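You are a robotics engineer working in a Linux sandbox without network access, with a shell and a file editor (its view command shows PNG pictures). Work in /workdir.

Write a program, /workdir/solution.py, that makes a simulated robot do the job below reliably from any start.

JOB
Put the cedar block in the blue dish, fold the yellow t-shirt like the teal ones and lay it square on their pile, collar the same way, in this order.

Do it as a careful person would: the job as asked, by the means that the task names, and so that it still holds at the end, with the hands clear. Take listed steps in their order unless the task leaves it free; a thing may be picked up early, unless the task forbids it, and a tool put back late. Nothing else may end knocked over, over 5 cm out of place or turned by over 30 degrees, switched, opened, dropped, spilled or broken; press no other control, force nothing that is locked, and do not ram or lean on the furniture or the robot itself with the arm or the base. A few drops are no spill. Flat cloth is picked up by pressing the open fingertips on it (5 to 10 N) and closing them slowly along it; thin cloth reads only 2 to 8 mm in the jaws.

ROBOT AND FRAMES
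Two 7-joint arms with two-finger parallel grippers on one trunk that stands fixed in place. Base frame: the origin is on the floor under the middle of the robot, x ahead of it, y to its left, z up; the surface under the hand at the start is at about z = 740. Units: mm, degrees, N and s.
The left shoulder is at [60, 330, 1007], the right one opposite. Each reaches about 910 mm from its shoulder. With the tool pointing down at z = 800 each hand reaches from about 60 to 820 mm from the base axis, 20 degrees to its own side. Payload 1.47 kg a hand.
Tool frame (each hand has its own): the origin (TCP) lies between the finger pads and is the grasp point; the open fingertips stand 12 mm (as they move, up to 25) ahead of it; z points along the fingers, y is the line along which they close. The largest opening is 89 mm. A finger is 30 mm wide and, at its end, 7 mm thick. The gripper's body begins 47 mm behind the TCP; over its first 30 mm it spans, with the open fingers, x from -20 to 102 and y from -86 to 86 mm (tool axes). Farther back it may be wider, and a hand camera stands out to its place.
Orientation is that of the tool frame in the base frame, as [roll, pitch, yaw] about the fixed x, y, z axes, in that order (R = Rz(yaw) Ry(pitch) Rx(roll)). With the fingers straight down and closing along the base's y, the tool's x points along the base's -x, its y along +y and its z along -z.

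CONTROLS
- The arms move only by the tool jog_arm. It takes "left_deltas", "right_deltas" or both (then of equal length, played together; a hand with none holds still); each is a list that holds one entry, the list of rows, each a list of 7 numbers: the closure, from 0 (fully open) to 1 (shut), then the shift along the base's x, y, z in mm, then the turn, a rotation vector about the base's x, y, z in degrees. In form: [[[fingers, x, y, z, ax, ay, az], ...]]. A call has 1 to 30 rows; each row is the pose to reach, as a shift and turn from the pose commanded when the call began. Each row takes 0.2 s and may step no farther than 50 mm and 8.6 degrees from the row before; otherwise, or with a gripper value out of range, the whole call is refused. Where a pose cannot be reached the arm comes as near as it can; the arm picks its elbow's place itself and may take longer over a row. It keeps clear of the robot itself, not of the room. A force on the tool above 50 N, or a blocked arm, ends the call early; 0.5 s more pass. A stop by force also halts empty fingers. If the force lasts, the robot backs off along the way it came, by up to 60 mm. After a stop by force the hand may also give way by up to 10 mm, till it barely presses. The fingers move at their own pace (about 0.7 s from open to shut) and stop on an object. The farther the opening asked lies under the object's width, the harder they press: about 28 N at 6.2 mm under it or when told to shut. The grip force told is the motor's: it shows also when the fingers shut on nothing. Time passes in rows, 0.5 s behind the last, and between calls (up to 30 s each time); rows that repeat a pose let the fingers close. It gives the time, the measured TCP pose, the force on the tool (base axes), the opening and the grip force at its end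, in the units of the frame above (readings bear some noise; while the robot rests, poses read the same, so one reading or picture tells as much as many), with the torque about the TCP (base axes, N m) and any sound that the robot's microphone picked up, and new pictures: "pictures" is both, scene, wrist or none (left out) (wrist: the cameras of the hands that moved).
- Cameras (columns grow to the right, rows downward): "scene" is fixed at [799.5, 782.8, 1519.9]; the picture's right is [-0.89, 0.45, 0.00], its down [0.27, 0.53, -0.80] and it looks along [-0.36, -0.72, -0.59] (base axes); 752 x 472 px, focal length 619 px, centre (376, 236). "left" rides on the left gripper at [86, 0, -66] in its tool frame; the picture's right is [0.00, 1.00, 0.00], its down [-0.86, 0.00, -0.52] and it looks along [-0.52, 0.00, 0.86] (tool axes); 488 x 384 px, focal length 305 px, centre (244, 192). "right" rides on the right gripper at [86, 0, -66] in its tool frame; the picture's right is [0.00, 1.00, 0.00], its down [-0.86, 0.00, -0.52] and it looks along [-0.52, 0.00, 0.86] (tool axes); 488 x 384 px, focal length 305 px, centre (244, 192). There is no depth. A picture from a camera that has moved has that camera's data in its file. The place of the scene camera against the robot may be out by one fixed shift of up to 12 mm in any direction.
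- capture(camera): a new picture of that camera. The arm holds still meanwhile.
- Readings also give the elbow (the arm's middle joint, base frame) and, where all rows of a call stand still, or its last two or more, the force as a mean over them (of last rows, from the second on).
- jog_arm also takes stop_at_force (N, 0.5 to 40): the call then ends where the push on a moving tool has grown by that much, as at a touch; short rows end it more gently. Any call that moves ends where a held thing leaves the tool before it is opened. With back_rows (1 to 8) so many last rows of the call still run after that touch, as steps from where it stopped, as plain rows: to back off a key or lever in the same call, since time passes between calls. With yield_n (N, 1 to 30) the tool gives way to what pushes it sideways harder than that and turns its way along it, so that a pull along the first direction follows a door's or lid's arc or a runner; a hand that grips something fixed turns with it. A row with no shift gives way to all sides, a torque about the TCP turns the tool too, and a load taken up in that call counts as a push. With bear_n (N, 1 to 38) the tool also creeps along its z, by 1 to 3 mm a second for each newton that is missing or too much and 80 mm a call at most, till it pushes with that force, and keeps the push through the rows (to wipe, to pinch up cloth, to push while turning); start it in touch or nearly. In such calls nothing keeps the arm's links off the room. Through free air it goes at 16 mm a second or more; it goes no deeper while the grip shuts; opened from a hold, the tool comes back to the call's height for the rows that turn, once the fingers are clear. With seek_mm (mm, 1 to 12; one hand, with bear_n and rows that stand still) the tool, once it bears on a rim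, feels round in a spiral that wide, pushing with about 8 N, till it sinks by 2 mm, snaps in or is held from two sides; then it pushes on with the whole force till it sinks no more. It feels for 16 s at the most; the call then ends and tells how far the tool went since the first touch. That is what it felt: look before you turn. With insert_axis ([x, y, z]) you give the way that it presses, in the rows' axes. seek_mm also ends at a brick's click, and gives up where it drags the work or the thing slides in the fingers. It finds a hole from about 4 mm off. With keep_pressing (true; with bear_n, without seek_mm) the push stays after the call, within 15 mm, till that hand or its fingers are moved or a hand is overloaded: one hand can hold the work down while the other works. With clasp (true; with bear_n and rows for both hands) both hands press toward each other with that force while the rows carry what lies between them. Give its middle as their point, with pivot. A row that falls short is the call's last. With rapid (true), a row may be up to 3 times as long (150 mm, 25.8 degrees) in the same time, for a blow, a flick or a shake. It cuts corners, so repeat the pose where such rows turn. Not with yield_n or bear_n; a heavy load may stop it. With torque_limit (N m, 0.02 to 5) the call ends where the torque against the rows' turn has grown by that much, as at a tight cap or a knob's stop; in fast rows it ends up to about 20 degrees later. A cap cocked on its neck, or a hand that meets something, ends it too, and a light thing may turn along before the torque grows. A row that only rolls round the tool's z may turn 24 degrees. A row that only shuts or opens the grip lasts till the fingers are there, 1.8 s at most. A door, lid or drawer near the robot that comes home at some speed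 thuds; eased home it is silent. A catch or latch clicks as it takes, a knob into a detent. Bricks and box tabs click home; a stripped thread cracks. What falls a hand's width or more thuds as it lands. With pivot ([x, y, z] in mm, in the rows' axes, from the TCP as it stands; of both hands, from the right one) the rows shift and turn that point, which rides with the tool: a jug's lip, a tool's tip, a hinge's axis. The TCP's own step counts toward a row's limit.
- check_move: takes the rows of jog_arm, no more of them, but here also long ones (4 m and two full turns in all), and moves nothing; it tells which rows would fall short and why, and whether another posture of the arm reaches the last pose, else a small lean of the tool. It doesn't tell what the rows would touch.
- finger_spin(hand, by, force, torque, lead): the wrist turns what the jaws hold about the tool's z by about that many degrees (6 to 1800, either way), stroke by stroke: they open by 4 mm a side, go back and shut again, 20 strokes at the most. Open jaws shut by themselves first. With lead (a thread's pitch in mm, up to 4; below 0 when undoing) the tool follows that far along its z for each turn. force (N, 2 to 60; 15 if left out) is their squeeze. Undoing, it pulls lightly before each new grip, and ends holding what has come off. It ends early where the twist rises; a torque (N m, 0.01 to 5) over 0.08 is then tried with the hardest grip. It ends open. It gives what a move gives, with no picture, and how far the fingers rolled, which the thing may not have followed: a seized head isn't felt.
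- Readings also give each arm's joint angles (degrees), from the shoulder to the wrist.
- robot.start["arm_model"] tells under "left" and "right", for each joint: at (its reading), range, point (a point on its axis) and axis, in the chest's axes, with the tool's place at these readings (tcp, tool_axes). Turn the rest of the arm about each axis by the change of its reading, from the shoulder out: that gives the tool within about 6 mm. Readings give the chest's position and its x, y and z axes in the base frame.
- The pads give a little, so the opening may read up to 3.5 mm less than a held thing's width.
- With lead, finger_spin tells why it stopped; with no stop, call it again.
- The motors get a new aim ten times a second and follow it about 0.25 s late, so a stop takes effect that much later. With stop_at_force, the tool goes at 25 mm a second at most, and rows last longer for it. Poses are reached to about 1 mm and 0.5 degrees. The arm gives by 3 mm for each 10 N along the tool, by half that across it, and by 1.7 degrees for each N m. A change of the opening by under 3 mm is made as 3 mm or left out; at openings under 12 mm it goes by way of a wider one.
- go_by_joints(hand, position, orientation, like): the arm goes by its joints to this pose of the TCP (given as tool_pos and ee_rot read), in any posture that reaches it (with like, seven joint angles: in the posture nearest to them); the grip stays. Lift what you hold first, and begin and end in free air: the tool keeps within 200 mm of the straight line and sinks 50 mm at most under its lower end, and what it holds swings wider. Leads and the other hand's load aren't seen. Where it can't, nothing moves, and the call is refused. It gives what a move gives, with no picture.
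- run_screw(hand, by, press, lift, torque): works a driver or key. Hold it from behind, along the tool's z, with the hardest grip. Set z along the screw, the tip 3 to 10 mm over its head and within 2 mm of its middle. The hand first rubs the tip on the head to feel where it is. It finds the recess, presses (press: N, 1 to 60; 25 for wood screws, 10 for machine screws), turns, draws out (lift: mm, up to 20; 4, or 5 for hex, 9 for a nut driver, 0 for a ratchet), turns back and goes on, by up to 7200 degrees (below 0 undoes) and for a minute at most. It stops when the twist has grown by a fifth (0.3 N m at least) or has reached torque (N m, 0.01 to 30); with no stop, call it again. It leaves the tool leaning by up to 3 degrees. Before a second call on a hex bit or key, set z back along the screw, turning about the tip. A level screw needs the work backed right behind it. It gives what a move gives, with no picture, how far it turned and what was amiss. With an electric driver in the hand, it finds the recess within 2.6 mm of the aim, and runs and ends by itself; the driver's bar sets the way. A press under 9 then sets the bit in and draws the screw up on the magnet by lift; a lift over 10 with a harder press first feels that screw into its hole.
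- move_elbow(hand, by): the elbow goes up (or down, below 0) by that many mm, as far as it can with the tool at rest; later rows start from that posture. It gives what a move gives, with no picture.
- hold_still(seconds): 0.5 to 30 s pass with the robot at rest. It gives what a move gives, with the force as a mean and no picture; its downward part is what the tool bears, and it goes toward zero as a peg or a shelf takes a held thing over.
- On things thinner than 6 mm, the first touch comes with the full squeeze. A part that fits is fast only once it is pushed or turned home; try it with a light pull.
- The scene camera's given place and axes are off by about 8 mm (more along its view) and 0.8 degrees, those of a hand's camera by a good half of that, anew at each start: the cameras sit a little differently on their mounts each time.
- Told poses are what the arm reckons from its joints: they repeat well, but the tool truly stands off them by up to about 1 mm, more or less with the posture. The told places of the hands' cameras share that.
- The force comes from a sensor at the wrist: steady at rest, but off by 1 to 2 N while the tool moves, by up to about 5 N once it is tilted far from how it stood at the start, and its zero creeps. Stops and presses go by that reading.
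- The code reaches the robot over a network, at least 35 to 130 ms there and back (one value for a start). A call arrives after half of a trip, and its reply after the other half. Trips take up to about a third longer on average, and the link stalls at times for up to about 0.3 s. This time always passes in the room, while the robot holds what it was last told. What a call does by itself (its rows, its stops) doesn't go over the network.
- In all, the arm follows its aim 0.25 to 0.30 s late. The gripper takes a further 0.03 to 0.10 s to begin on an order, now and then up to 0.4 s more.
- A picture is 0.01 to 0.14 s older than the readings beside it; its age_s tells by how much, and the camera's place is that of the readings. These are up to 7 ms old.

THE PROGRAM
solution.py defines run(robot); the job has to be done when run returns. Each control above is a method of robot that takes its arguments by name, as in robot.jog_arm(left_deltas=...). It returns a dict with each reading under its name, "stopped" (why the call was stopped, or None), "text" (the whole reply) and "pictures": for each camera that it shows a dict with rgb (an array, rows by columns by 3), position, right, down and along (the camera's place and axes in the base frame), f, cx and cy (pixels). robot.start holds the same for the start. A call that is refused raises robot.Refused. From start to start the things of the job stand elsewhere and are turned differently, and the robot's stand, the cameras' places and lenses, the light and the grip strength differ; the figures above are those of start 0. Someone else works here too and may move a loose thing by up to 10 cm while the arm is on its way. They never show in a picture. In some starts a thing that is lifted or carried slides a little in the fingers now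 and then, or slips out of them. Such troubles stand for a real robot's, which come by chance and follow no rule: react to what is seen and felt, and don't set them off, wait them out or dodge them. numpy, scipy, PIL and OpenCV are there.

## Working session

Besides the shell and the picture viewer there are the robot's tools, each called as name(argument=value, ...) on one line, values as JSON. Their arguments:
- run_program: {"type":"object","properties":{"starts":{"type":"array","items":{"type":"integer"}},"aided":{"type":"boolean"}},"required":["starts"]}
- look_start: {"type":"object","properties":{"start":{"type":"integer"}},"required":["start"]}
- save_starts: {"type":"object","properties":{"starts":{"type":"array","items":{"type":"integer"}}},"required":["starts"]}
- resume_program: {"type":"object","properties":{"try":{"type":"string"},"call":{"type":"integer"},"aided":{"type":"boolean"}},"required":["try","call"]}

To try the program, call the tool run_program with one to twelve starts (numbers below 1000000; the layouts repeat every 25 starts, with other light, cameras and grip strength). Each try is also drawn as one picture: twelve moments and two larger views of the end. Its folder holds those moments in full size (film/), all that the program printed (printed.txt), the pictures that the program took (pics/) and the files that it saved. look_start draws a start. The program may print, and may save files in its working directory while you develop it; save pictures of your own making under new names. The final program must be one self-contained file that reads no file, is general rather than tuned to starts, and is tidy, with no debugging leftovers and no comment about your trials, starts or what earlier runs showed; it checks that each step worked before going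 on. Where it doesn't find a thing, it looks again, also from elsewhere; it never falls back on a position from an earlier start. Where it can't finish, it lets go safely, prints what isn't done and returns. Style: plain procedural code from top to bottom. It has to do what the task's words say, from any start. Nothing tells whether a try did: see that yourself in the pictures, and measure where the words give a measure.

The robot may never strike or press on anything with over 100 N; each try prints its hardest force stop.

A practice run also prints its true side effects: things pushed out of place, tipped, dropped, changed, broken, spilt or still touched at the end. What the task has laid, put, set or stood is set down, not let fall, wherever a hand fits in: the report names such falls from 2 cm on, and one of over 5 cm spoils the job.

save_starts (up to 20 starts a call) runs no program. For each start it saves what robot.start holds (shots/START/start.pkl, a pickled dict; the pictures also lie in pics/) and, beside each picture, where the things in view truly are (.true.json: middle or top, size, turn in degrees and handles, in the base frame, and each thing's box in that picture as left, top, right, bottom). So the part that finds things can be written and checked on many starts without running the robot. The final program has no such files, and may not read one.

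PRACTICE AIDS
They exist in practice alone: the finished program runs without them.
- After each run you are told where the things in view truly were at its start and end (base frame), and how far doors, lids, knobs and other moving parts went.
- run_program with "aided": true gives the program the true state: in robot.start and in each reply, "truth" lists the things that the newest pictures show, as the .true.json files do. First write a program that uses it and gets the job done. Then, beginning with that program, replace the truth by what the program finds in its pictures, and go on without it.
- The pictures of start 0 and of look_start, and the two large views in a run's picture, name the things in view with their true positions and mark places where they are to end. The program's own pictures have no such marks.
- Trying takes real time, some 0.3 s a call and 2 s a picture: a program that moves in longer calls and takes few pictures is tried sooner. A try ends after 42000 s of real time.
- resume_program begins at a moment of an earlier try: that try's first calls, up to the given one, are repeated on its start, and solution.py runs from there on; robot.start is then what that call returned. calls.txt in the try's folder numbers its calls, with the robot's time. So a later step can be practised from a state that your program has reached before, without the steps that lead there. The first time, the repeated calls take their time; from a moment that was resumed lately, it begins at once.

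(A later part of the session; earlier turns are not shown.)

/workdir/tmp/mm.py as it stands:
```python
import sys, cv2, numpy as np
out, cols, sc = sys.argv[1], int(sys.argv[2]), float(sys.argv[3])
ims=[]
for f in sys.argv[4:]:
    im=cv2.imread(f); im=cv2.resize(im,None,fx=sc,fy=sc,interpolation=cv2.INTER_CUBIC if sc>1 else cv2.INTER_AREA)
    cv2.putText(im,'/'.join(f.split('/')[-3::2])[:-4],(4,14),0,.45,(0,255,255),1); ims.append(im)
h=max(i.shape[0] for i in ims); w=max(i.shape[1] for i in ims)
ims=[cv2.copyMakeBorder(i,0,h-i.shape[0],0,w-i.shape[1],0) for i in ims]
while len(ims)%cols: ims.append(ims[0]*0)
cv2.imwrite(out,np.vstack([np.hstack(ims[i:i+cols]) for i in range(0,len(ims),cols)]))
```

View /workdir/tmp/a.png

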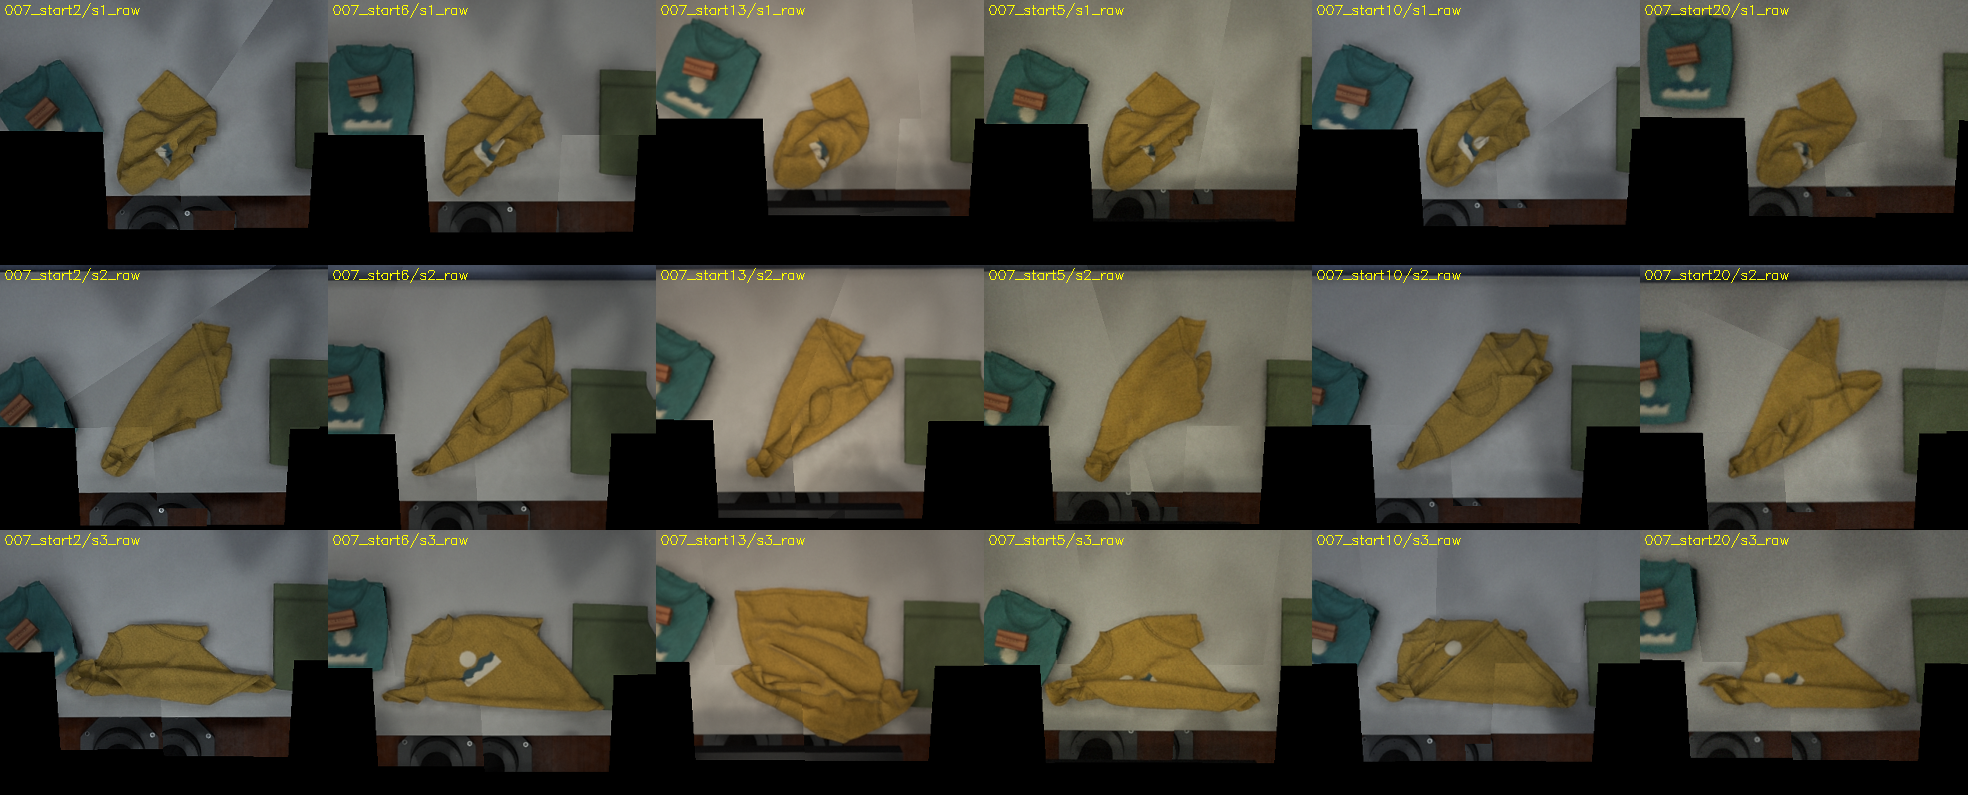

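View /workdir/tmp/a.png

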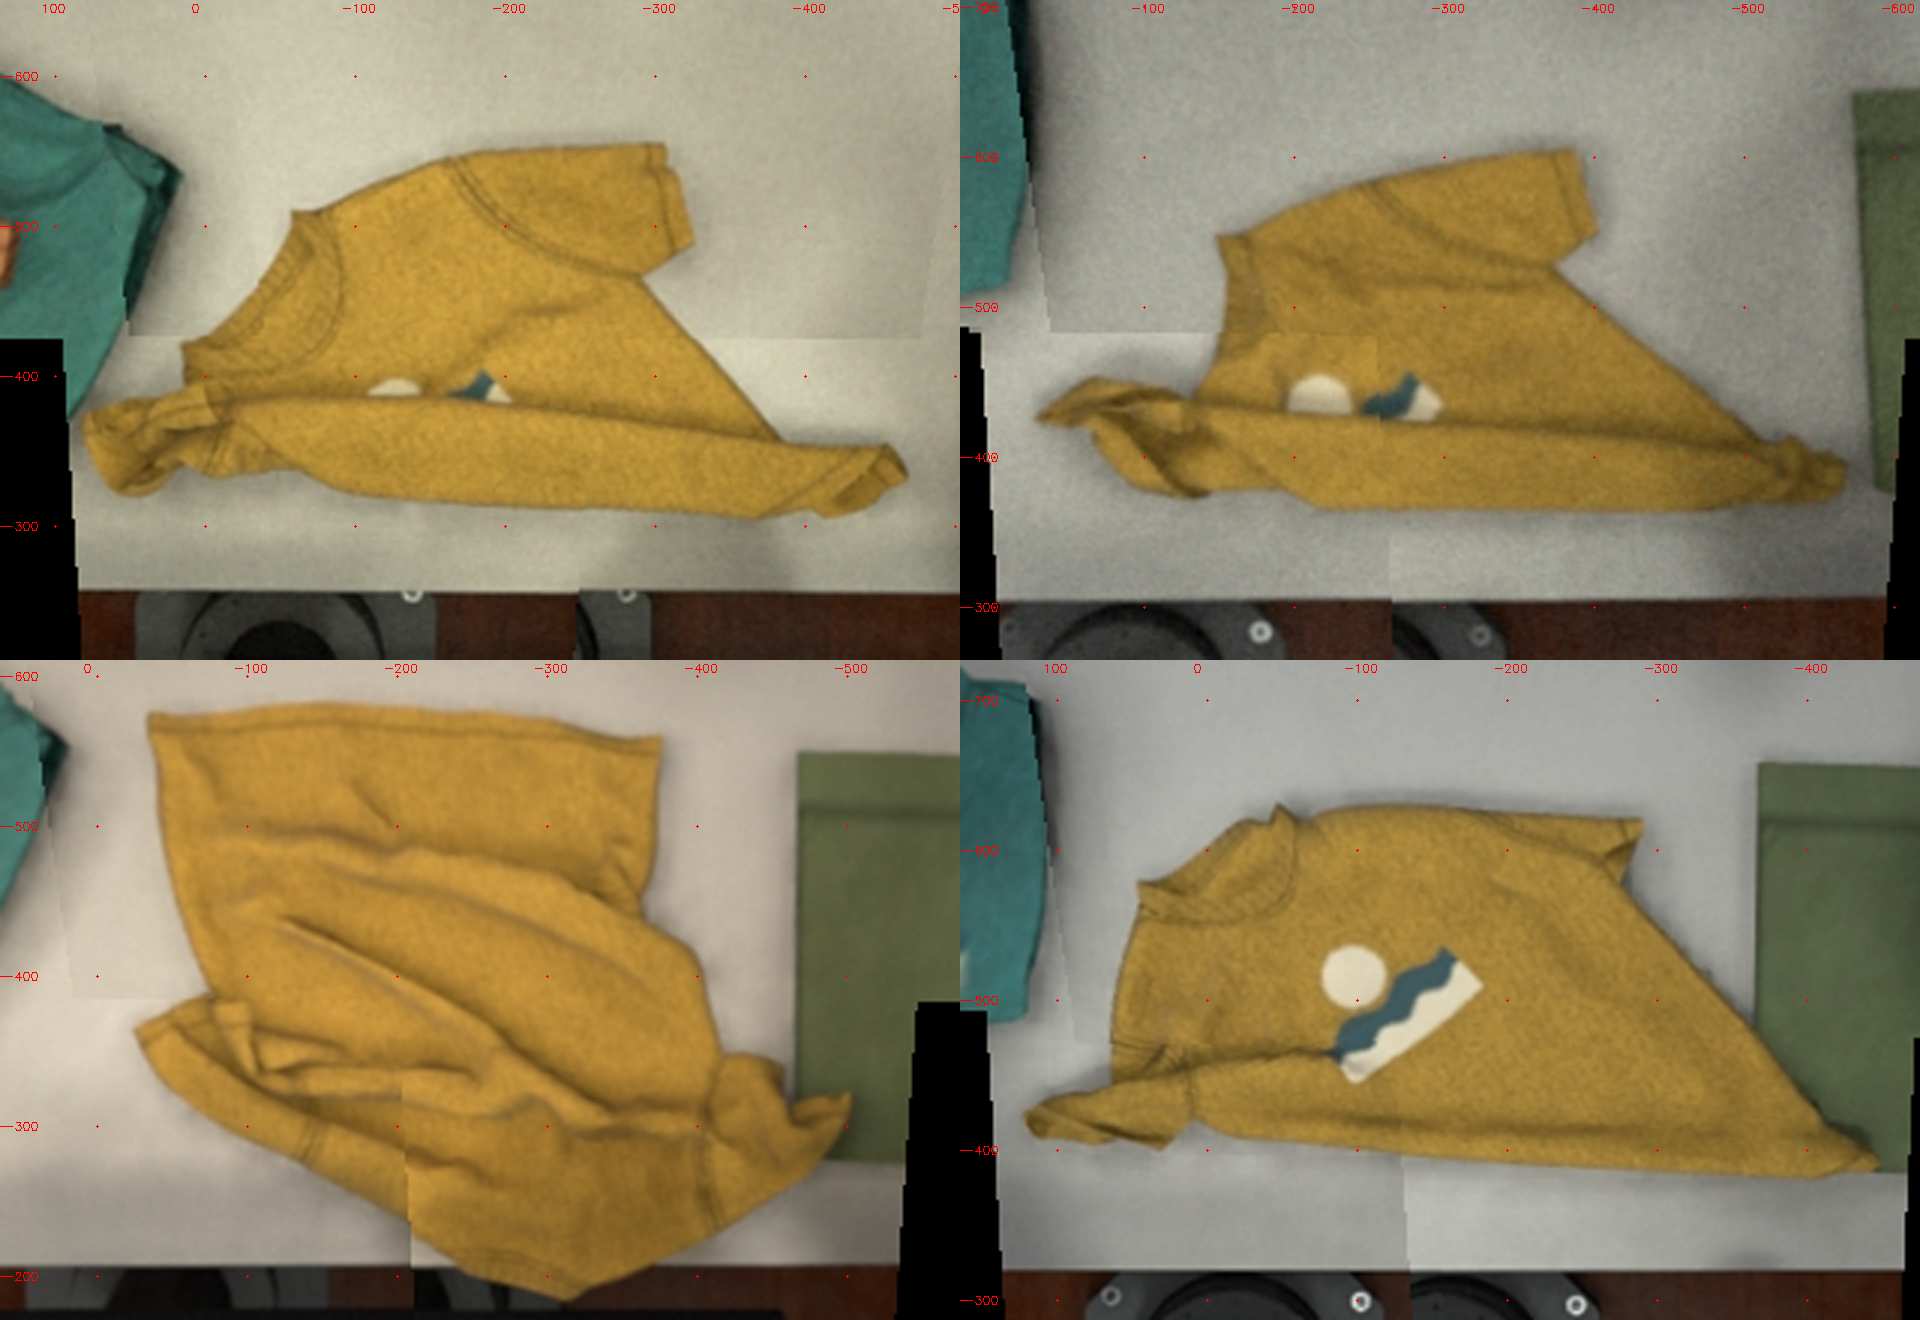

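```bash
mkdir -p /workdir/sim && cd /workdir/sim && cat > jit.py <<'E'
"""tiny compiler: python subset -> x86-64 AVX2. Values are ints or 4-double vectors (scalars are broadcast)."""
import ast, ctypes, mmap, struct
import numpy as np

class Jit:
    def __init__(s, size=96 << 20):
        s.raw = np.zeros(size + 64, "u1"); s.off0 = -s.raw.ctypes.data % 64
        s.mem = s.raw[s.off0:s.off0 + size]; s.top = 0; s.arr = {}; s.consts = {}; s.keep = []; s.macros = {}
    def alloc(s, n):
        o = s.top; s.top += (n + 63) // 64 * 64; assert s.top < len(s.mem); return o
    def array(s, name, kind, n):
        sz = {"i": 4, "f": 8, "v": 32}[kind]; o = s.alloc(n * sz)
        a = s.mem[o:o + n * sz].view("i4" if kind == "i" else "f8")
        if kind == "v": a = a.reshape(n, 4)
        s.arr[name] = (kind, o); return a
    def var(s, name):
        o = s.alloc(32); s.arr[name] = ("g", o); return s.mem[o:o + 32].view("f8")
    def const(s, v):
        k = struct.pack("4d", *v) if not isinstance(v, bytes) else v
        if k not in s.consts:
            o = s.alloc(32); s.mem[o:o + 32] = np.frombuffer(k, "u1"); s.consts[k] = o
        return s.consts[k]
    def compile(s, src):
        out = {}
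        for f in ast.parse(src).body:
            s.macros[f.name] = f
        for name, f in s.macros.items():
            if not f.args.args: out[name] = Fn(s, f).done()
        return out

IR = [0, 1, 2, 6, 7, 8, 9, 10, 11]
class Fn:
    def __init__(s, j, f):
        s.j = j; s.c = bytearray(); s.loc = {}; s.lab = []; s.fix = []; s.loops = []
        s.e(0x53, 0x48, 0xBB); s.c += struct.pack("<Q", j.mem.ctypes.data)
        s.end = s.label(); s.block(f.body); s.put(s.end); s.e(0xC5, 0xF8, 0x77, 0x5B, 0xC3)
    def done(s):
        for at, l in s.fix: s.c[at:at + 4] = struct.pack("<i", s.lab[l] - at - 4)
        m = mmap.mmap(-1, len(s.c) + 64, prot=7); m.write(bytes(s.c)); s.j.keep.append(m)
        return ctypes.CFUNCTYPE(None)(ctypes.addressof(ctypes.c_char.from_buffer(m)))
    def e(s, *b): s.c += bytes(b)
    def label(s): s.lab.append(None); return len(s.lab) - 1
    def put(s, l): s.lab[l] = len(s.c)
    def jump(s, l, cc=None):
        s.e(*([0xE9] if cc is None else [0x0F, 0x80 + cc])); s.fix.append((len(s.c), l)); s.c += bytes(4)
    def modrm(s, r, m):
        if isinstance(m, int): return 0, m >> 3, bytes([0xC0 | (r & 7) << 3 | m & 7])
        d, ix, sc = m
        if ix is None: return 0, 0, bytes([0x80 | (r & 7) << 3 | 3]) + struct.pack("<i", d)
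        return ix >> 3, 0, bytes([0x84 | (r & 7) << 3, sc << 6 | (ix & 7) << 3 | 3]) + struct.pack("<i", d)
    def op(s, code, r, m, w=1):
        X, B, t = s.modrm(r, m); s.e(0x40 | w << 3 | (r >> 3) << 2 | X << 1 | B, *code); s.c += t
    def vex(s, code, r, v, m, mp=1, pp=1, w=0, L=1, imm=None):
        X, B, t = s.modrm(r, m)
        s.e(0xC4, (~(r >> 3) & 1) << 7 | (~X & 1) << 6 | (~B & 1) << 5 | mp, w << 7 | (~v & 15) << 3 | L << 2 | pp, code); s.c += t
        if imm is not None: s.e(imm)
    def ty(s, n):
        if isinstance(n, ast.Constant): return "i" if isinstance(n.value, int) else "v"
        if isinstance(n, ast.Name): return s.loc[n.id][0] if n.id in s.loc else {"g": "v"}[s.j.arr[n.id][0]]
        if isinstance(n, ast.Subscript): return "i" if s.j.arr[n.value.id][0] == "i" else "v"
        if isinstance(n, ast.BinOp): return "v" if "v" in (s.ty(n.left), s.ty(n.right)) else "i"
        if isinstance(n, ast.UnaryOp): return s.ty(n.operand)
        if isinstance(n, ast.Call): return "i" if n.func.id == "int" else "v"
        return "v"
    def addr(s, n, k):
        kind, o = s.j.arr[n.value.id]; ix = n.slice; sz = {"i": 4, "f": 8, "v": 32}[kind]
        if isinstance(ix, ast.Constant): return (o + ix.value * sz, None, 0)
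        if isinstance(ix, ast.BinOp) and isinstance(ix.op, ast.Add) and isinstance(ix.right, ast.Constant):
            o += ix.right.value * sz; ix = ix.left
        s.int(ix, k)
        if kind == "v": s.op([0xC1], 4, IR[k]); s.e(5); return (o, IR[k], 0)
        return (o, IR[k], 2 if kind == "i" else 3)
    def int(s, n, k, d=8):
        r = IR[k]; assert s.ty(n) == "i", ast.unparse(n)
        if isinstance(n, ast.Constant): s.op([0xC7], 0, r); s.c += struct.pack("<i", n.value)
        elif isinstance(n, ast.Name): s.op([0x8B], r, (s.loc[n.id][1], None, 0))
        elif isinstance(n, ast.Subscript): s.op([0x63], r, s.addr(n, k))
        elif isinstance(n, ast.UnaryOp): s.int(n.operand, k); s.op([0xF7], 3, r)
        elif isinstance(n, ast.Call):
            s.vec(n.args[0], d, k); s.vex(0x09, d, 0, d, mp=3, imm=9); s.vex(0x2C, r, 0, d, pp=3, w=1, L=0)
        else:
            s.int(n.left, k); t = type(n.op)
            if t in (ast.LShift, ast.RShift): s.op([0xC1], 4 if t is ast.LShift else 7, r); s.e(n.right.value); return
            s.int(n.right, k + 1)
            s.op({ast.Add: [0x03], ast.Sub: [0x2B], ast.Mult: [0x0F, 0xAF], ast.BitAnd: [0x23], ast.BitOr: [0x0B]}[t], r, IR[k + 1])
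    def operand(s, n, d, k):
        if isinstance(n, ast.Constant): return (s.j.const([float(n.value)] * 4), None, 0)
        if isinstance(n, ast.Tuple): return (s.j.const([float(ast.literal_eval(e)) for e in n.elts] + [0.] * (4 - len(n.elts))), None, 0)
        if isinstance(n, ast.Name):
            assert s.ty(n) == "v", n.id
            return ((s.loc.get(n.id) or s.j.arr[n.id])[1], None, 0)
        if isinstance(n, ast.Subscript) and s.j.arr[n.value.id][0] == "v": return s.addr(n, k)
        s.vec(n, d, k); return d
    def vec(s, n, d, k=0):
        assert d < 14
        if isinstance(n, ast.Subscript) and s.j.arr[n.value.id][0] == "f": s.vex(0x19, d, 0, s.addr(n, k), mp=2)
        elif isinstance(n, (ast.Constant, ast.Name, ast.Subscript, ast.Tuple)):
            assert isinstance(n, ast.Constant) or s.ty(n) == "v", ast.unparse(n)
            s.vex(0x10, d, 0, s.operand(n, d, k))
        elif isinstance(n, ast.UnaryOp): s.vec(n.operand, d, k); s.vex(0x57, d, d, (s.j.const([-0.0] * 4), None, 0))
        elif isinstance(n, ast.BinOp):
            s.vec(n.left, d, k); s.vex({ast.Add: 0x58, ast.Sub: 0x5C, ast.Mult: 0x59, ast.Div: 0x5E}[type(n.op)], d, d, s.operand(n.right, d + 1, k))
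        else:
            f, a = n.func.id, n.args
            if f == "float": s.int(a[0], k); s.vex(0x57, d, d, d); s.vex(0x2A, d, d, IR[k], pp=3, w=1, L=0); s.vex(0x19, d, 0, d, mp=2); return
            s.vec(a[0], d, k)
            if f == "sqrt": s.vex(0x51, d, 0, d)
            elif f == "abs": s.vex(0x54, d, d, (s.j.const(struct.pack("4Q", *[2 ** 63 - 1] * 4)), None, 0))
            elif f in ("min", "max"):
                for b in a[1:]: s.vex(0x5D if f == "min" else 0x5F, d, d, s.operand(b, d + 1, k))
            elif f in "XYZW": s.vex(0x01, d, 0, d, mp=3, w=1, imm="XYZW".index(f) * 0x55)
            elif f == "dot":
                s.vex(0x59, d, d, s.operand(a[1], d + 1, k)); s.vex(0x06, d + 1, d, d, mp=3, imm=1); s.vex(0x58, d, d, d + 1)
                s.vex(0x05, d + 1, 0, d, mp=3, imm=5); s.vex(0x58, d, d, d + 1)
            elif f == "cross":
                s.vec(a[1], d + 1, k); P = 0b11001001
                s.vex(0x01, d + 2, 0, d + 1, mp=3, w=1, imm=P); s.vex(0x59, d + 2, d + 2, d)
                s.vex(0x01, d, 0, d, mp=3, w=1, imm=P); s.vex(0x59, d, d, d + 1); s.vex(0x5C, d, d + 2, d); s.vex(0x01, d, 0, d, mp=3, w=1, imm=P)
            else: raise ValueError(f)
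    def cond(s, n, l, when):
        if isinstance(n, ast.UnaryOp): return s.cond(n.operand, l, not when)
        if isinstance(n, ast.BoolOp):
            if isinstance(n.op, ast.Or) == when:
                for v in n.values: s.cond(v, l, when)
            else:
                skip = s.label()
                for v in n.values[:-1]: s.cond(v, skip, not when)
                s.cond(n.values[-1], l, when); s.put(skip)
            return
        if isinstance(n, ast.Call):
            s.vec(n.args[0], 0); s.vex(0xC2, 0, 0, s.operand(n.args[1], 1, 0), imm=14); s.vex(0x50, 0, 0, 0); s.e(0xA8, 7); cc = 5
        elif "v" in (s.ty(n.left), s.ty(n.comparators[0])):
            s.vec(n.left, 0); s.vex(0x2F, 0, 0, s.operand(n.comparators[0], 1, 0), L=0)
            cc = {ast.Lt: 2, ast.GtE: 3, ast.Eq: 4, ast.NotEq: 5, ast.LtE: 6, ast.Gt: 7}[type(n.ops[0])]
        else:
            s.int(n.left, 0); s.int(n.comparators[0], 1); s.op([0x3B], 0, 1)
            cc = {ast.Lt: 12, ast.GtE: 13, ast.Eq: 4, ast.NotEq: 5, ast.LtE: 14, ast.Gt: 15}[type(n.ops[0])]
        s.jump(l, cc if when else cc ^ 1)
    def assign(s, t, v):
        if isinstance(t, ast.Name):
            if t.id not in s.loc and t.id not in s.j.arr: s.loc[t.id] = (s.ty(v), s.j.alloc(32))
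            kind, o = s.loc.get(t.id) or s.j.arr[t.id]
            if kind == "i": s.int(v, 0); s.op([0x89], 0, (o, None, 0))
            else: s.vec(v, 0); s.vex(0x11, 0, 0, (o, None, 0))
            return
        kind = s.j.arr[t.value.id][0]
        if kind == "i": s.int(v, 0); s.op([0x89], 0, s.addr(t, 1), w=0)
        else:
            s.vec(v, 0); m = s.addr(t, 0)
            s.vex(0x11, 0, 0, m) if kind == "v" else s.vex(0x11, 0, 0, m, pp=3, L=0)
    def block(s, body):
        for n in body:
            if isinstance(n, ast.Assign): s.assign(n.targets[0], n.value)
            elif isinstance(n, ast.AugAssign): s.assign(n.target, ast.BinOp(n.target, n.op, n.value))
            elif isinstance(n, ast.If):
                no, end = s.label(), s.label(); s.cond(n.test, no, False); s.block(n.body)
                if n.orelse: s.jump(end)
                s.put(no); s.block(n.orelse); s.put(end)
            elif isinstance(n, ast.While):
                top, end = s.label(), s.label(); s.put(top); s.cond(n.test, end, False)
                s.loops.append((top, end)); s.block(n.body); s.loops.pop(); s.jump(top); s.put(end)
            elif isinstance(n, ast.For):
                a = n.iter.args; a = [ast.Constant(0)] + a if len(a) == 1 else a
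                stop = ast.Name("_stop%d" % len(s.lab)); top, nxt, end = s.label(), s.label(), s.label()
                s.assign(stop, a[1]); s.assign(n.target, a[0]); s.put(top); s.cond(ast.Compare(n.target, [ast.Lt()], [stop]), end, False)
                s.loops.append((nxt, end)); s.block(n.body); s.loops.pop(); s.put(nxt)
                s.assign(n.target, ast.BinOp(n.target, ast.Add(), a[2] if len(a) > 2 else ast.Constant(1))); s.jump(top); s.put(end)
            elif isinstance(n, ast.Continue): s.jump(s.loops[-1][0])
            elif isinstance(n, ast.Break): s.jump(s.loops[-1][1])
            elif isinstance(n, ast.Return): s.jump(s.end)
            elif isinstance(n, ast.Expr): s.block(s.j.macros[n.value.func.id].body)
            elif not isinstance(n, ast.Pass): raise ValueError(ast.dump(n))

if __name__ == "__main__":
    j = Jit(1 << 20); A = j.array("A", "v", 10); F = j.array("F", "f", 10); I = j.array("I", "i", 10); g = j.var("g"); g[:] = 2
    A[:2, :3] = [[1, 2, 3], [4, -5, 6]]
    f = j.compile("""
def t():
    A[2] = cross(A[0], A[1])
    F[0] = sqrt(dot(A[0], A[1])) * g
    for i in range(1, 5):
        I[i] = i * i - 3 + int(Y(A[1]) * 0.5)
        if i == 2 or not F[0] > 1.0: continue
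        F[i] = float(I[i]) + max(abs(-g), 1.0)
    if anygt(A[1], (9, 9, 5)): I[9] = 7
    if anygt(A[0], (9, 9, 5)): I[8] = 7
""")["t"]; f(); print(A[2], np.cross(A[0, :3], A[1, :3]), F, I)
E
timeout 20 python3 jit.py
```

```text
[ 27.   6. -13.   0.] [ 27.   6. -13.] [ 6.92820323 -3.          0.          5.         12.          0.
  0.          0.          0.          0.        ] [ 0 -5 -2  3 10  0  0  0  0  7]
```

```bash
cd /workdir; python3 - <<'E'
import json,glob
F={0:360,1:365,2:360,3:310,4:315,5:255,6:320,7:280,8:290,9:370,10:320,11:405,12:255,13:220,14:320,15:375,16:345,17:415,18:255,19:265,20:315,21:405,22:260,23:420,24:325}
for k in range(25):
    T={}
    for s in (k,k+25):
      for f in glob.glob(f'shots/{s}/pics/*.true.json'):
        for t in json.load(open(f))['things']:
            if 'centre' in t: T.setdefault(t['name'],t)
    print(k,F[k],*[f"{n[:6]} {int(t['centre'][0])-F[k]},{int(t['centre'][1])} {t.get('yaw','')}|" for n,t in sorted(T.items())])
E
cat runs/007_start5/printed.txt | tail -30 | cut -c1-400
```

```text
0 360 blue d 119,289 170.0| cedar  258,11 -66.0| folded 253,7 -76.0| yellow 264,-431 |
1 365 blue d 224,219 -167.0| cedar  196,11 -81.0| folded 190,9 -91.0| yellow 262,-432 |
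2 360 cedar  208,208 -46.0| folded 205,203 -57.0| yellow 270,-214 |
3 310 blue d 209,282 176.0| cedar  287,60 -103.0| folded 281,59 -114.0| yellow 390,-471 |
4 315 blue d 223,18 -157.0| cedar  265,-235 -47.0| folded 262,-240 -57.0| yellow 359,-701 |
5 255 blue d 170,377 169.0| cedar  228,155 -101.0| folded 222,155 -112.0| yellow 336,-368 |
6 320 blue d 259,479 -153.0| cedar  274,212 -79.0| folded 268,209 -90.0| yellow 368,-166 |
7 280 blue d 131,169 -176.0| cedar  306,-138 -53.0| folded 302,-143 -64.0| yellow 341,-540 |
8 290 blue d 220,228 159.0| cedar  274,0 -84.0| folded 268,-3 -94.0| yellow 406,-486 |
9 370 blue d 278,281 -177.0| cedar  181,85 -84.0| folded 175,83 -95.0| yellow 265,-459 |
10 320 blue d 195,319 -169.0| cedar  247,83 -101.0| folded 241,83 -112.0| yellow 409,-373 |
11 405 blue d 112,384 174.0| cedar  197,85 -72.0| folded 192,81 -82.0| yellow 421,-330 |
12 255 blue d 136,-80 153.0| cedar  327,-327 -103.0| folded 321,-327 -114.0| yellow 310,-755 |
13 220 blue d 113,418 -144.0| cedar  286,148 -103.0| folded 280,148 -114.0| yellow 319,-323 |
14 320 blue d 109,268 161.0| cedar  207,41 -96.0| folded 201,40 -107.0| yellow 272,-444 |
15 375 blue d 273,270 161.0| cedar  237,35 -48.0| folded 234,30 -59.0| yellow 253,-376 |
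16 345 blue d 113,-20 -179.0| cedar  355,-138 -56.0| folded 352,-143 -67.0| yellow 328,-662 |
17 415 cedar  306,-96 -81.0| yellow 382,-485 |
18 255 blue d 316,307 178.0| cedar  266,57 -108.0| folded 194,-678 -91.0| folded 260,57 -119.0| yellow 378,-347 |
19 265 blue d 230,269 167.0| cedar  210,37 -66.0| folded 205,34 -77.0| yellow 400,-436 |
20 315 blue d 118,311 176.0| cedar  318,77 -79.0| folded 312,75 -90.0| yellow 361,-392 |
21 405 cedar  202,174 -84.0| folded 196,172 -95.0| yellow 365,-311 |
22 260 blue d 229,251 168.0| cedar  294,27 -55.0| folded 290,22 -66.0| yellow 289,-436 |
23 420 cedar  251,-43 -87.0| yellow 394,-493 |
24 325 blue d 211,294 172.0| cedar  216,58 -103.0| yellow 353,-480 |
```

```bash
cd /workdir/sim && cat > cloth.py <<'E'
import numpy as np, cv2
from scipy.spatial import Delaunay
from jit import Jit
HALF = np.array([(0, 12), (30, 9), (56, 0), (105, 22), (155, 52), (253, 153), (213, 212), (170, 200), (170, 467), (0, 467)], float)
SEAM = [0, 0, 1, 1, 1, 0, 1, 1, 0]
OUTLINE = np.vstack([HALF, HALF[-2:0:-1] * [-1, 1]])

def mesh(sp=18.):
    seam = SEAM + SEAM[::-1]; pts = []; on = []
    for k in range(len(OUTLINE)):
        a, b = OUTLINE[k], OUTLINE[(k + 1) % len(OUTLINE)]; n = max(1, round(np.linalg.norm(b - a) / sp))
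        for i in range(n): pts.append(a + (b - a) * i / n); on.append(seam[k] or (i == 0 and seam[k - 1]))
    cnt = OUTLINE.astype("f4"); rng = np.random.default_rng(0); nb = len(pts)
    for r in range(40):
        for c in range(-20, 21):
            p = np.array([(c + r % 2 / 2) * sp, 467 - r * sp * .866]) + rng.normal(0, .8, 2)
            if cv2.pointPolygonTest(cnt, tuple(p), True) > sp * .5: pts.append(p); on.append(0)
    pts = np.array(pts); on = np.array(on, bool)
    for it in range(4):
        T = Delaunay(pts).simplices; T = T[[cv2.pointPolygonTest(cnt, tuple(c), True) > 1 for c in pts[T].mean(1)]]
        if it < 3:
            acc = np.zeros_like(pts); n = np.zeros(len(pts))
            for a in range(3): np.add.at(acc, T[:, a], pts[T].sum(1) - pts[T[:, a]]); np.add.at(n, T[:, a], 2)
            pts[nb:] = (acc / n[:, None])[nb:]
    idx = np.arange(len(pts)); idx[~on] = len(pts) + np.arange((~on).sum())
    side = np.r_[np.where(on, 0, 1), -np.ones((~on).sum())]
    return np.vstack([pts, pts[~on]]), side, T, idx[T]

SRC = """
def obstacle():
    q = p - OC[k]
    l = dot(q, OU[k]) * (1, 0, 0) + dot(q, OV[k]) * (0, 1, 0) + q * (0, 0, 1)
    if not anygt(abs(l), OH[k] + W(OR[k])):
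        e = l - min(max(l, -OH[k]), OH[k])
        d = sqrt(dot(e, e)) + 1e-9
        pen = W(OR[k]) - d
        if pen > 0.0:
            e = e / d
            n = X(e) * OU[k] + Y(e) * OV[k] + e * (0, 0, 1)
            p = p + n * min(pen, 0.5)
            t = p - P[i]
            t = t - n * dot(t, n)
            p = p - t * min(1.0, X(OR[k]) * pen / (sqrt(dot(t, t)) + 1e-12))
def cell():
    g = (p - (-300, -1500, 300)) * 0.05
    g = min(max(g, 1.0), (77, 125, 61))
def span():
    p = lo
    cell()
    x0 = int(X(g))
    y0 = int(Y(g))
    z0 = int(Z(g))
    p = hi
    cell()
    x1 = int(X(g)) + 1
    y1 = int(Y(g)) + 1
    z1 = int(Z(g)) + 1
def insert():
    cell()
    c = (int(X(g)) << 13) + (int(Y(g)) << 6) + int(Z(g))
    NEXT[i] = HEAD[c]
    HEAD[c] = i
    CELL[i] = c
def broad():
    for i in range(N[0]):
        p = XX[i]
        insert()
    m = 0
    for t in range(N[3]):
        a = T[t * 3]
        b = T[t * 3 + 1]
        c = T[t * 3 + 2]
        lo = min(XX[a], XX[b], XX[c]) - WIDE
        hi = max(XX[a], XX[b], XX[c]) + WIDE
        n = cross(XX[b] - XX[a], XX[c] - XX[a])
        n = n / sqrt(dot(n, n) + 1e-9)
        span()
        for x in range(x0, x1):
            for y in range(y0, y1):
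                for z in range(z0, z1):
                    j = HEAD[(x << 13) + (y << 6) + z]
                    while j >= 0:
                        if not (anygt(XX[j], hi) or anygt(lo, XX[j]) or j == a or j == b or j == c):
                            if abs(dot(XX[j] - XX[a], n)) < WIDE and m < 399000:
                                VT[m] = t
                                VT[m + 1] = j
                                m += 2
                        j = NEXT[j]
    N[4] = m
    for i in range(N[0]):
        HEAD[CELL[i]] = -1
    for i in range(N[1]):
        p = (XX[E[i * 2]] + XX[E[i * 2 + 1]]) * 0.5
        LO[i] = min(XX[E[i * 2]], XX[E[i * 2 + 1]])
        HI[i] = max(XX[E[i * 2]], XX[E[i * 2 + 1]])
        insert()
    m = 0
    for i in range(N[1]):
        a = E[i * 2]
        b = E[i * 2 + 1]
        l = LO[i] - WIDE
        h = HI[i] + WIDE
        lo = l - 7.0
        hi = h + 7.0
        span()
        for x in range(x0, x1):
            for y in range(y0, y1):
                for z in range(z0, z1):
                    j = HEAD[(x << 13) + (y << 6) + z]
                    while j > i:
                        if not (anygt(LO[j], h) or anygt(l, HI[j])):
                            c = E[j * 2]
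                            e = E[j * 2 + 1]
                            if a != c and a != e and b != c and b != e and m < 799000:
                                segs()
                                ss = min(max(ss, 0.0), 1.0)
                                tt = min(max((B12 * ss + F2) / A22, 0.0), 1.0)
                                ss = min(max((B12 * tt - F1) / A11, 0.0), 1.0)
                                dv = r + d1 * ss - d2 * tt
                                if dot(dv, dv) < WIDE * WIDE:
                                    EE[m] = i
                                    EE[m + 1] = j
                                    m += 2
                        j = NEXT[j]
    N[5] = m
    for i in range(N[1]):
        HEAD[CELL[i]] = -1
def segs():
    d1 = XX[b] - XX[a]
    d2 = XX[e] - XX[c]
    r = XX[a] - XX[c]
    A11 = dot(d1, d1)
    A22 = dot(d2, d2)
    B12 = dot(d1, d2)
    F1 = dot(d1, r)
    F2 = dot(d2, r)
    den = 1.0 / (A11 * A22 - B12 * B12 + 1e-6)
    ss = (B12 * F2 - F1 * A22) * den
    tt = (A11 * F2 - B12 * F1) * den
def keep():
    rv = X(w) * V[a] + Y(w) * V[b] + Z(w) * V[c] + W(w) * V[e]
    if dist + min(dot(rv, n), 0.0) * AHEAD < THICK + 0.35 and m < 59000:
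        CI[m * 4] = a
        CI[m * 4 + 1] = b
        CI[m * 4 + 2] = c
        CI[m * 4 + 3] = e
        CW[m] = w
        CN[m] = n
        CS[m] = 1.0 / dot(w, w)
        m += 1
def narrow():
    m = 0
    for k in range(0, N[4], 2):
        a = T[VT[k] * 3]
        b = T[VT[k] * 3 + 1]
        c = T[VT[k] * 3 + 2]
        e = VT[k + 1]
        d1 = XX[b] - XX[a]
        d2 = XX[c] - XX[a]
        r = XX[e] - XX[a]
        n = cross(d1, d2)
        den = 1.0 / (dot(n, n) + 1e-9)
        u = dot(cross(r, d2), n) * den
        v = dot(cross(d1, r), n) * den
        if min(u, v, 1.0 - u - v) < -0.04: continue
        n = n * sqrt(den)
        dist = dot(r, n)
        if dist < 0.0:
            n = -n
            dist = -dist
        w = (-1, 0, 0, 1) + u * (1, -1, 0, 0) + v * (1, 0, -1, 0)
        keep()
    for k in range(0, N[5], 2):
        a = E[EE[k] * 2]
        b = E[EE[k] * 2 + 1]
        c = E[EE[k + 1] * 2]
        e = E[EE[k + 1] * 2 + 1]
        segs()
        if min(ss, tt, 1.0 - ss, 1.0 - tt) < 0.0: continue
        n = r + d1 * ss - d2 * tt
        dist = sqrt(dot(n, n)) + 1e-9
        n = n / dist
        w = (1, 0, -1, 0) + ss * (-1, 1, 0, 0) + tt * (0, 0, 1, -1)
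        keep()
    N[6] = m
def sub():
    for i in range(N[0]):
        v = V[i] * DRAG - GDT
        v = v - NRM[i] * (dot(v, NRM[i]) * min(AIR * abs(dot(v, NRM[i])), 0.5))
        P[i] = XX[i]
        XX[i] = XX[i] + v * DT
    for k in range(N[2]):
        a = B[k * 4]
        b = B[k * 4 + 1]
        c = B[k * 4 + 2]
        e = B[k * 4 + 3]
        w = BK[k]
        r = (X(w) * XX[a] + Y(w) * XX[b] + Z(w) * XX[c] + W(w) * XX[e]) * (1.0 + BDAMP) - (X(w) * P[a] + Y(w) * P[b] + Z(w) * P[c] + W(w) * P[e]) * BDAMP
        r = r * BEND
        push()
    for it in range(N[9]):
      for k in range(N[1]):
        a = E[k * 2]
        b = E[k * 2 + 1]
        r = XX[b] - XX[a]
        r = r * (STRETCH - STRETCH * EL[k] / sqrt(dot(r, r) + 1e-9))
        XX[a] += r
        XX[b] -= r
      for k in range(N[7]):
        a = AI[k * 4]
        b = AI[k * 4 + 1]
        c = AI[k * 4 + 2]
        e = AI[k * 4 + 3]
        w = AW[k]
        r = (X(w) * XX[a] + Y(w) * XX[b] + Z(w) * XX[c] - AT[k]) / dot(w, w) * 0.7
        AF[k] += r
        push()
    for k in range(N[7]):
        AT[k] += AV[k]
    for k in range(N[6]):
        a = CI[k * 4]
        b = CI[k * 4 + 1]
        c = CI[k * 4 + 2]
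        e = CI[k * 4 + 3]
        w = CW[k]
        q = X(w) * XX[a] + Y(w) * XX[b] + Z(w) * XX[c] + W(w) * XX[e]
        n = CN[k]
        pen = THICK - dot(q, n)
        if pen > 0.0:
            q = q - (X(w) * P[a] + Y(w) * P[b] + Z(w) * P[c] + W(w) * P[e])
            pen = min(pen, max(-dot(q, n), 0.0) + 0.01 + max(pen - THICK * 0.5, 0.0))
            q = q - n * dot(q, n)
            r = (q * min(1.0, MU * pen / sqrt(dot(q, q) + 1e-20)) - n * pen) * CS[k]
            push()
    for i in range(N[0]):
        p = XX[i]
        for k in range(N[8]):
            obstacle()
        XX[i] = p
        V[i] = (p - P[i]) * IDT
def push():
    XX[a] -= X(w) * r
    XX[b] -= Y(w) * r
    XX[c] -= Z(w) * r
    XX[e] -= W(w) * r
def normals():
    for i in range(N[0]):
        NRM[i] = 0.0
    for t in range(N[3]):
        n = cross(XX[T[t * 3 + 1]] - XX[T[t * 3]], XX[T[t * 3 + 2]] - XX[T[t * 3]])
        for k in range(3):
            NRM[T[t * 3 + k]] += n
    for i in range(N[0]):
        NRM[i] = NRM[i] / sqrt(dot(NRM[i], NRM[i]) + 1e-9)
def raster():
    for t in range(N[3]):
        A = SC[T[t * 3]]
        Bv = SC[T[t * 3 + 1]]
        C = SC[T[t * 3 + 2]]
        if min(Z(A), Z(Bv), Z(C)) < 20.0: continue
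        lo = max(min(A, Bv, C), 0.0)
        hi = min(max(A, Bv, C) + 1.0, SIZE)
        den = 1.0 / (Z(cross(Bv - A, C - A)) + 1e-12)
        for y in range(int(Y(lo)), int(Y(hi))):
            for x in range(int(X(lo)), int(X(hi))):
                r = (float(x) + 0.5) * (1, 0, 0) + (float(y) + 0.5) * (0, 1, 0) - A
                u = Z(cross(r, C - A)) * den
                v = Z(cross(Bv - A, r)) * den
                if min(u, v, 1.0 - u - v) < 0.0: continue
                z = Z(A + u * (Bv - A) + v * (C - A))
                k = y * 752 + x
                if z < ZB[k]:
                    ZB[k] = z
                    UVB[k] = (1.0 - u - v) * UV[T[t * 3]] + u * UV[T[t * 3 + 1]] + v * UV[T[t * 3 + 2]]
                    NB[k] = (1.0 - u - v) * NRM[T[t * 3]] + u * NRM[T[t * 3 + 1]] + v * NRM[T[t * 3 + 2]]
"""
for m in ("obstacle", "cell", "span", "insert", "segs", "keep", "push"): SRC = SRC.replace(f"def {m}():", f"def {m}(_):")

class Cloth:
    def __init__(s, lb=11., thick=1.6, mu=.5, mu_table=.6, drag=1.5, air=.004, dt=.0005, sp=18.):
        s.uv, s.side, T1, T2 = mesh(sp); n = s.n = len(s.uv); s.dt = dt; s.mu_table = mu_table
        u = s.uv
        def orient(T, sign):
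            d1, d2 = u[T[:, 1]] - u[T[:, 0]], u[T[:, 2]] - u[T[:, 0]]
            f = (d1[:, 0] * d2[:, 1] - d1[:, 1] * d2[:, 0]) * sign < 0; T = T.copy(); T[f] = T[f][:, ::-1]; return T
        T1, T2 = orient(T1, 1), orient(T2, -1); s.tri = np.vstack([T1, T2])
        edges = {}; bends = []
        for T in (T1, T2):
            d = {}
            for t in T:
                for k in range(3): d.setdefault(tuple(sorted((t[k], t[(k + 1) % 3]))), []).append(t[(k + 2) % 3])
            for e, o in d.items():
                edges[e] = 1
                if len(o) == 2: bends.append((*e, *o))
        rng = np.random.default_rng(1)
        edges = rng.permutation(np.array(list(edges))); bends = rng.permutation(np.array(bends)); s.edges = edges
        def cot(a, b): return (a * b).sum(1) / abs(a[:, 0] * b[:, 1] - a[:, 1] * b[:, 0])
        x0, x1, x2, x3 = [u[bends[:, k]] for k in range(4)]
        c01, c02, c03, c04 = cot(x1 - x0, x2 - x0), cot(x1 - x0, x3 - x0), cot(x0 - x1, x2 - x1), cot(x0 - x1, x3 - x1)
        ar = lambda a, b: abs(a[:, 0] * b[:, 1] - a[:, 1] * b[:, 0]) / 2
        K = np.column_stack([c03 + c04, c01 + c02, -c01 - c03, -c02 - c04]) * np.sqrt(1 / (ar(x1 - x0, x2 - x0) + ar(x1 - x0, x3 - x0)))[:, None]
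        s.area = ar(u[s.tri[:, 1]] - u[s.tri[:, 0]], u[s.tri[:, 2]] - u[s.tri[:, 0]]).sum()
        j = s.j = Jit(); A = s.A = {}
        for names, kind, size in (("XX P V NRM SC UV", "v", n), ("LO HI BK", "v", 8000), ("E T B NEXT CELL AI", "i", 32000), ("EL", "f", 8000), ("HEAD", "i", 80 << 13), ("VT", "i", 400000), ("EE", "i", 800000), ("CI", "i", 240000), ("CW CN", "v", 60000), ("CS", "f", 60000), ("AW AT AV AF", "v", 600), ("OC OU OV OH OR", "v", 20), ("N", "i", 16), ("ZB", "f", 752 * 472), ("UVB NB", "v", 752 * 472)):
            for nm in names.split(): A[nm] = j.array(nm, kind, size)
        for nm, v in dict(WIDE=5.5, THICK=thick, AHEAD=4 * dt, DRAG=1 - drag * dt, GDT=[0, 0, 9810 * dt, 0], DT=dt, IDT=1 / dt, BEND=9810 * lb ** 3 / (s.area / n) * dt * dt, BDAMP=.01 / dt, STRETCH=.5, MU=mu, AIR=air * dt, SIZE=0).items():
            A[nm] = j.var(nm); A[nm][:] = v
        A["HEAD"][:] = -1; A["E"][:edges.size] = edges.ravel(); A["T"][:s.tri.size] = s.tri.ravel(); A["B"][:bends.size] = bends.ravel(); A["BK"][:len(K)] = K
        A["EL"][:len(edges)] = np.linalg.norm(u[edges[:, 0]] - u[edges[:, 1]], axis=1); A["N"][:4] = n, len(edges), len(bends), len(s.tri); A["N"][9] = 1
        A["UV"][:, :2] = u; A["UV"][:, 2] = s.side
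        s.f = j.compile(SRC); s.x = A["XX"][:, :3]; s.v = A["V"][:, :3]; s.ref = None; s.boxes([])
    def boxes(s, bs):
        A = s.A; A["N"][8] = len(bs)
        for k, (c, yaw, size, r) in enumerate(bs):
            a = np.radians(yaw); A["OC"][k, :3] = c; A["OU"][k, :2] = np.cos(a), np.sin(a); A["OV"][k, :2] = -np.sin(a), np.cos(a)
            A["OH"][k, :3] = np.array(size) / 2 - r; A["OR"][k] = (s.mu_table if k == 0 else .6), 0, 0, r + 1
    def flat(s, at, yaw=0., face=-1):
        """collar at `at`, hem toward azimuth yaw; face=+1 chest up"""
        a = np.radians(yaw); d = np.array([np.cos(a), np.sin(a)]); w = np.array([-d[1], d[0]]) * face
        s.x[:, :2] = at[:2] + np.outer(s.uv[:, 1], d) + np.outer(s.uv[:, 0], w); s.x[:, 2] = at[2] + s.side * face * .9; s.v[:] = 0; s.ref = None
    def step(s, n):
        f = s.f
        for k in range(n // 4):
            if s.ref is not None: d = s.x - s.ref; d = d[s.edges[::7, 0]]
            if s.ref is None or s.age >= 12 or np.abs(d - d.mean(0)).max() > 3.5 and s.age >= 3: f["broad"](); f["normals"](); s.ref = s.x.copy(); s.age = 0
            s.age += 1; f["narrow"]()
            for i in range(4): f["sub"]()
    def near(s, a, d): return np.argmin(np.hypot(s.uv[:, 0] - a, s.uv[:, 1] - d))

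if __name__ == "__main__":
    import time
    c = Cloth(); print(c.A["N"], c.area); c.boxes([((600, 0, 720), 0, (575, 1330, 40), 3)]); c.flat(np.array([380, 0, 744.]))
    t = time.time(); c.step(2000); print(time.time() - t, c.A["N"], c.x[:, 2].min(), c.x[:, 2].max(), np.abs(c.v).max())
    for k in ("broad", "narrow", "sub"):
        t = time.time(); [c.f[k]() for i in range(100)]; print(k, (time.time() - t) * 10, "ms")
E
timeout 100 python3 cloth.py
```

```text
Traceback (most recent call last):
  File "/workdir/sim/cloth.py", line 332, in <module>
    c = Cloth(); print(c.A["N"], c.area); c.boxes([((600, 0, 720), 0, (575, 1330, 40), 3)]); c.flat(np.array([380, 0, 744.]))
  File "/workdir/sim/cloth.py", line 311, in __init__
    s.f = j.compile(SRC); s.x = A["XX"][:, :3]; s.v = A["V"][:, :3]; s.ref = None; s.boxes([])
          ~~~~~~~~~^^^^^
  File "/workdir/sim/jit.py", line 28, in compile
    if not f.args.args: out[name] = Fn(s, f).done()
                                    ~~^^^^^^
  File "/workdir/sim/jit.py", line 36, in __init__
    s.end = s.label(); s.block(f.body); s.put(s.end); s.e(0xC5, 0xF8, 0x77, 0x5B, 0xC3)
                       ~~~~~~~^^^^^^^^
  File "/workdir/sim/jit.py", line 166, in block
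    s.loops.append((nxt, end)); s.block(n.body); s.loops.pop(); s.put(nxt)
                                ~~~~~~~^^^^^^^^
  File "/workdir/sim/jit.py", line 166, in block
    s.loops.append((nxt, end)); s.block(n.body); s.loops.pop(); s.put(nxt)
                                ~~~~~~~^^^^^^^^
  File "/workdir/sim/jit.py", line 171, in block
    elif isinstance(n, ast.Expr): s.block(s.j.macros[n.value.func.id].body)
                                  ~~~~~~~^^^^^^^^^^^^^^^^^^^^^^^^^^^^^^^^^^
  File "/workdir/sim/jit.py", line 156, in block
    no, end = s.label(), s.label(); s.cond(n.test, no, False); s.block(n.body)
                                                               ~~~~~~~^^^^^^^^
  File "/workdir/sim/jit.py", line 153, in block
    if isinstance(n, ast.Assign): s.assign(n.targets[0], n.value)
                                  ~~~~~~~~^^^^^^^^^^^^^^^^^^^^^^^
  File "/workdir/sim/jit.py", line 143, in assign
    if kind == "i": s.int(v, 0); s.op([0x89], 0, (o, None, 0))
                    ~~~~~^^^^^^
  File "/workdir/sim/jit.py", line 74, in int
    r = IR[k]; assert s.ty(n) == "i", ast.unparse(n)
                      ^^^^^^^^^^^^^^
AssertionError: l - min(max(l, -OH[k]), OH[k])
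```

```bash
cd /workdir/sim && python3 - <<'E'
s=open('cloth.py').read()
s=s.replace("""        e = l - min(max(l, -OH[k]), OH[k])
        d = sqrt(dot(e, e)) + 1e-9""","""        ee = l - min(max(l, -OH[k]), OH[k])
        d = sqrt(dot(ee, ee)) + 1e-9""").replace("""            e = e / d
            n = X(e) * OU[k] + Y(e) * OV[k] + e * (0, 0, 1)""","""            ee = ee / d
            n = X(ee) * OU[k] + Y(ee) * OV[k] + ee * (0, 0, 1)""")
open('cloth.py','w').write(s)
E
timeout 100 python3 cloth.py
```

```text
[1194 3520 3390 2324    0    0    0    0    0    1    0    0    0    0
    0    0] 330728.0
0.6494629383087158 [ 1194  3520  3390  2324 13444 35808 10177     0     1     1     0     0
     0     0     0     0] 740.999999998998 742.6042032065596 0.002101189693348715
broad 2.3807168006896973 ms
narrow 0.4029655456542969 ms
sub 0.15879392623901367 ms
```

```bash
cd /workdir; d=runs/007_start5/pics; ls $d | grep png | tr '\n' ' '; python3 tmp/mm.py tmp/a.png 4 0.9 $d/000_left.png $d/008_left.png $d/012_right.png $d/018_left.png $d/031_left.png $d/031_right.png $(ls $d/*_right.png | tail -2); python3 - <<'E'
import pickle,numpy as np
s=pickle.load(open('shots/0/start.pkl','rb')); print([k for k in s]); m=s['arm_model']['right']; print(m)
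print({k:v for k,v in s['pictures']['right'].items() if k!='rgb'})
E
```

```text
000_left.png 000_right.png 000_scene.png 008_left.png 011_right.png 012_right.png 018_left.png 021_right.png 022_right.png 031_left.png 031_right.png 031_scene.png 032_scene.png 033_scene.png 035_left.png 035_right.png 037_right.png ['stopped', 'text', 'time_s', 'left_tool_pos', 'left_ee_rot', 'left_contact_force', 'left_wrist_torque', 'left_grip_width', 'left_grasp_force', 'left_joint angles', 'left_elbow', 'right_tool_pos', 'right_ee_rot', 'right_contact_force', 'right_wrist_torque', 'right_grip_width', 'right_grasp_force', 'right_joint angles', 'right_elbow', 'chest position', 'chest axes', 'pictures', 'arm_model']
{'at': [-58.78, -36.0, 47.67, 130.95, 26.56, 76.6, 156.18], 'range': [[-175.0, 175.0], [-116.0, 118.0], [-175.0, 175.0], [-3.0, 181.0], [-175.0, 175.0], [-95.0, 178.0], [-175.0, 175.0]], 'point': [[60.0, -330.0, 0.0], [60.0, -330.0, 0.0], [-29.3, -182.7, 237.0], [18.7, -187.0, 257.8], [352.4, -296.0, 246.1], [352.4, -296.0, 246.1], [422.0, -326.6, 149.1]], 'axis': [[0.0, 0.0, 1.0], [0.8552, 0.5184, 0.0], [-0.3047, 0.5027, 0.809], [0.2658, 0.8605, -0.4346], [0.8905, -0.3918, -0.2312], [0.4028, 0.9153, 0.0004], [0.0007, 0.0002, -1.0]], 'slides': [False, False, False, False, False, False, False], 'tcp': [422.1, -326.6, -0.7], 'tool_axes': [[-1.0, -0.0012, -0.0007], [-0.0012, 1.0, 0.0002], [0.0007, 0.0002, -1.0]]}
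{'position': array([ 336.2, -325.6, 1072.8]), 'right': array([-2.3e-03,  1.0e+00,  9.0e-04]), 'down': array([0.8549, 0.0015, 0.5189]), 'along': array([ 0.5189,  0.0019, -0.8549]), 'f': 305.1, 'cx': 244.0, 'cy': 192.0, 'age_s': 0.038}
```

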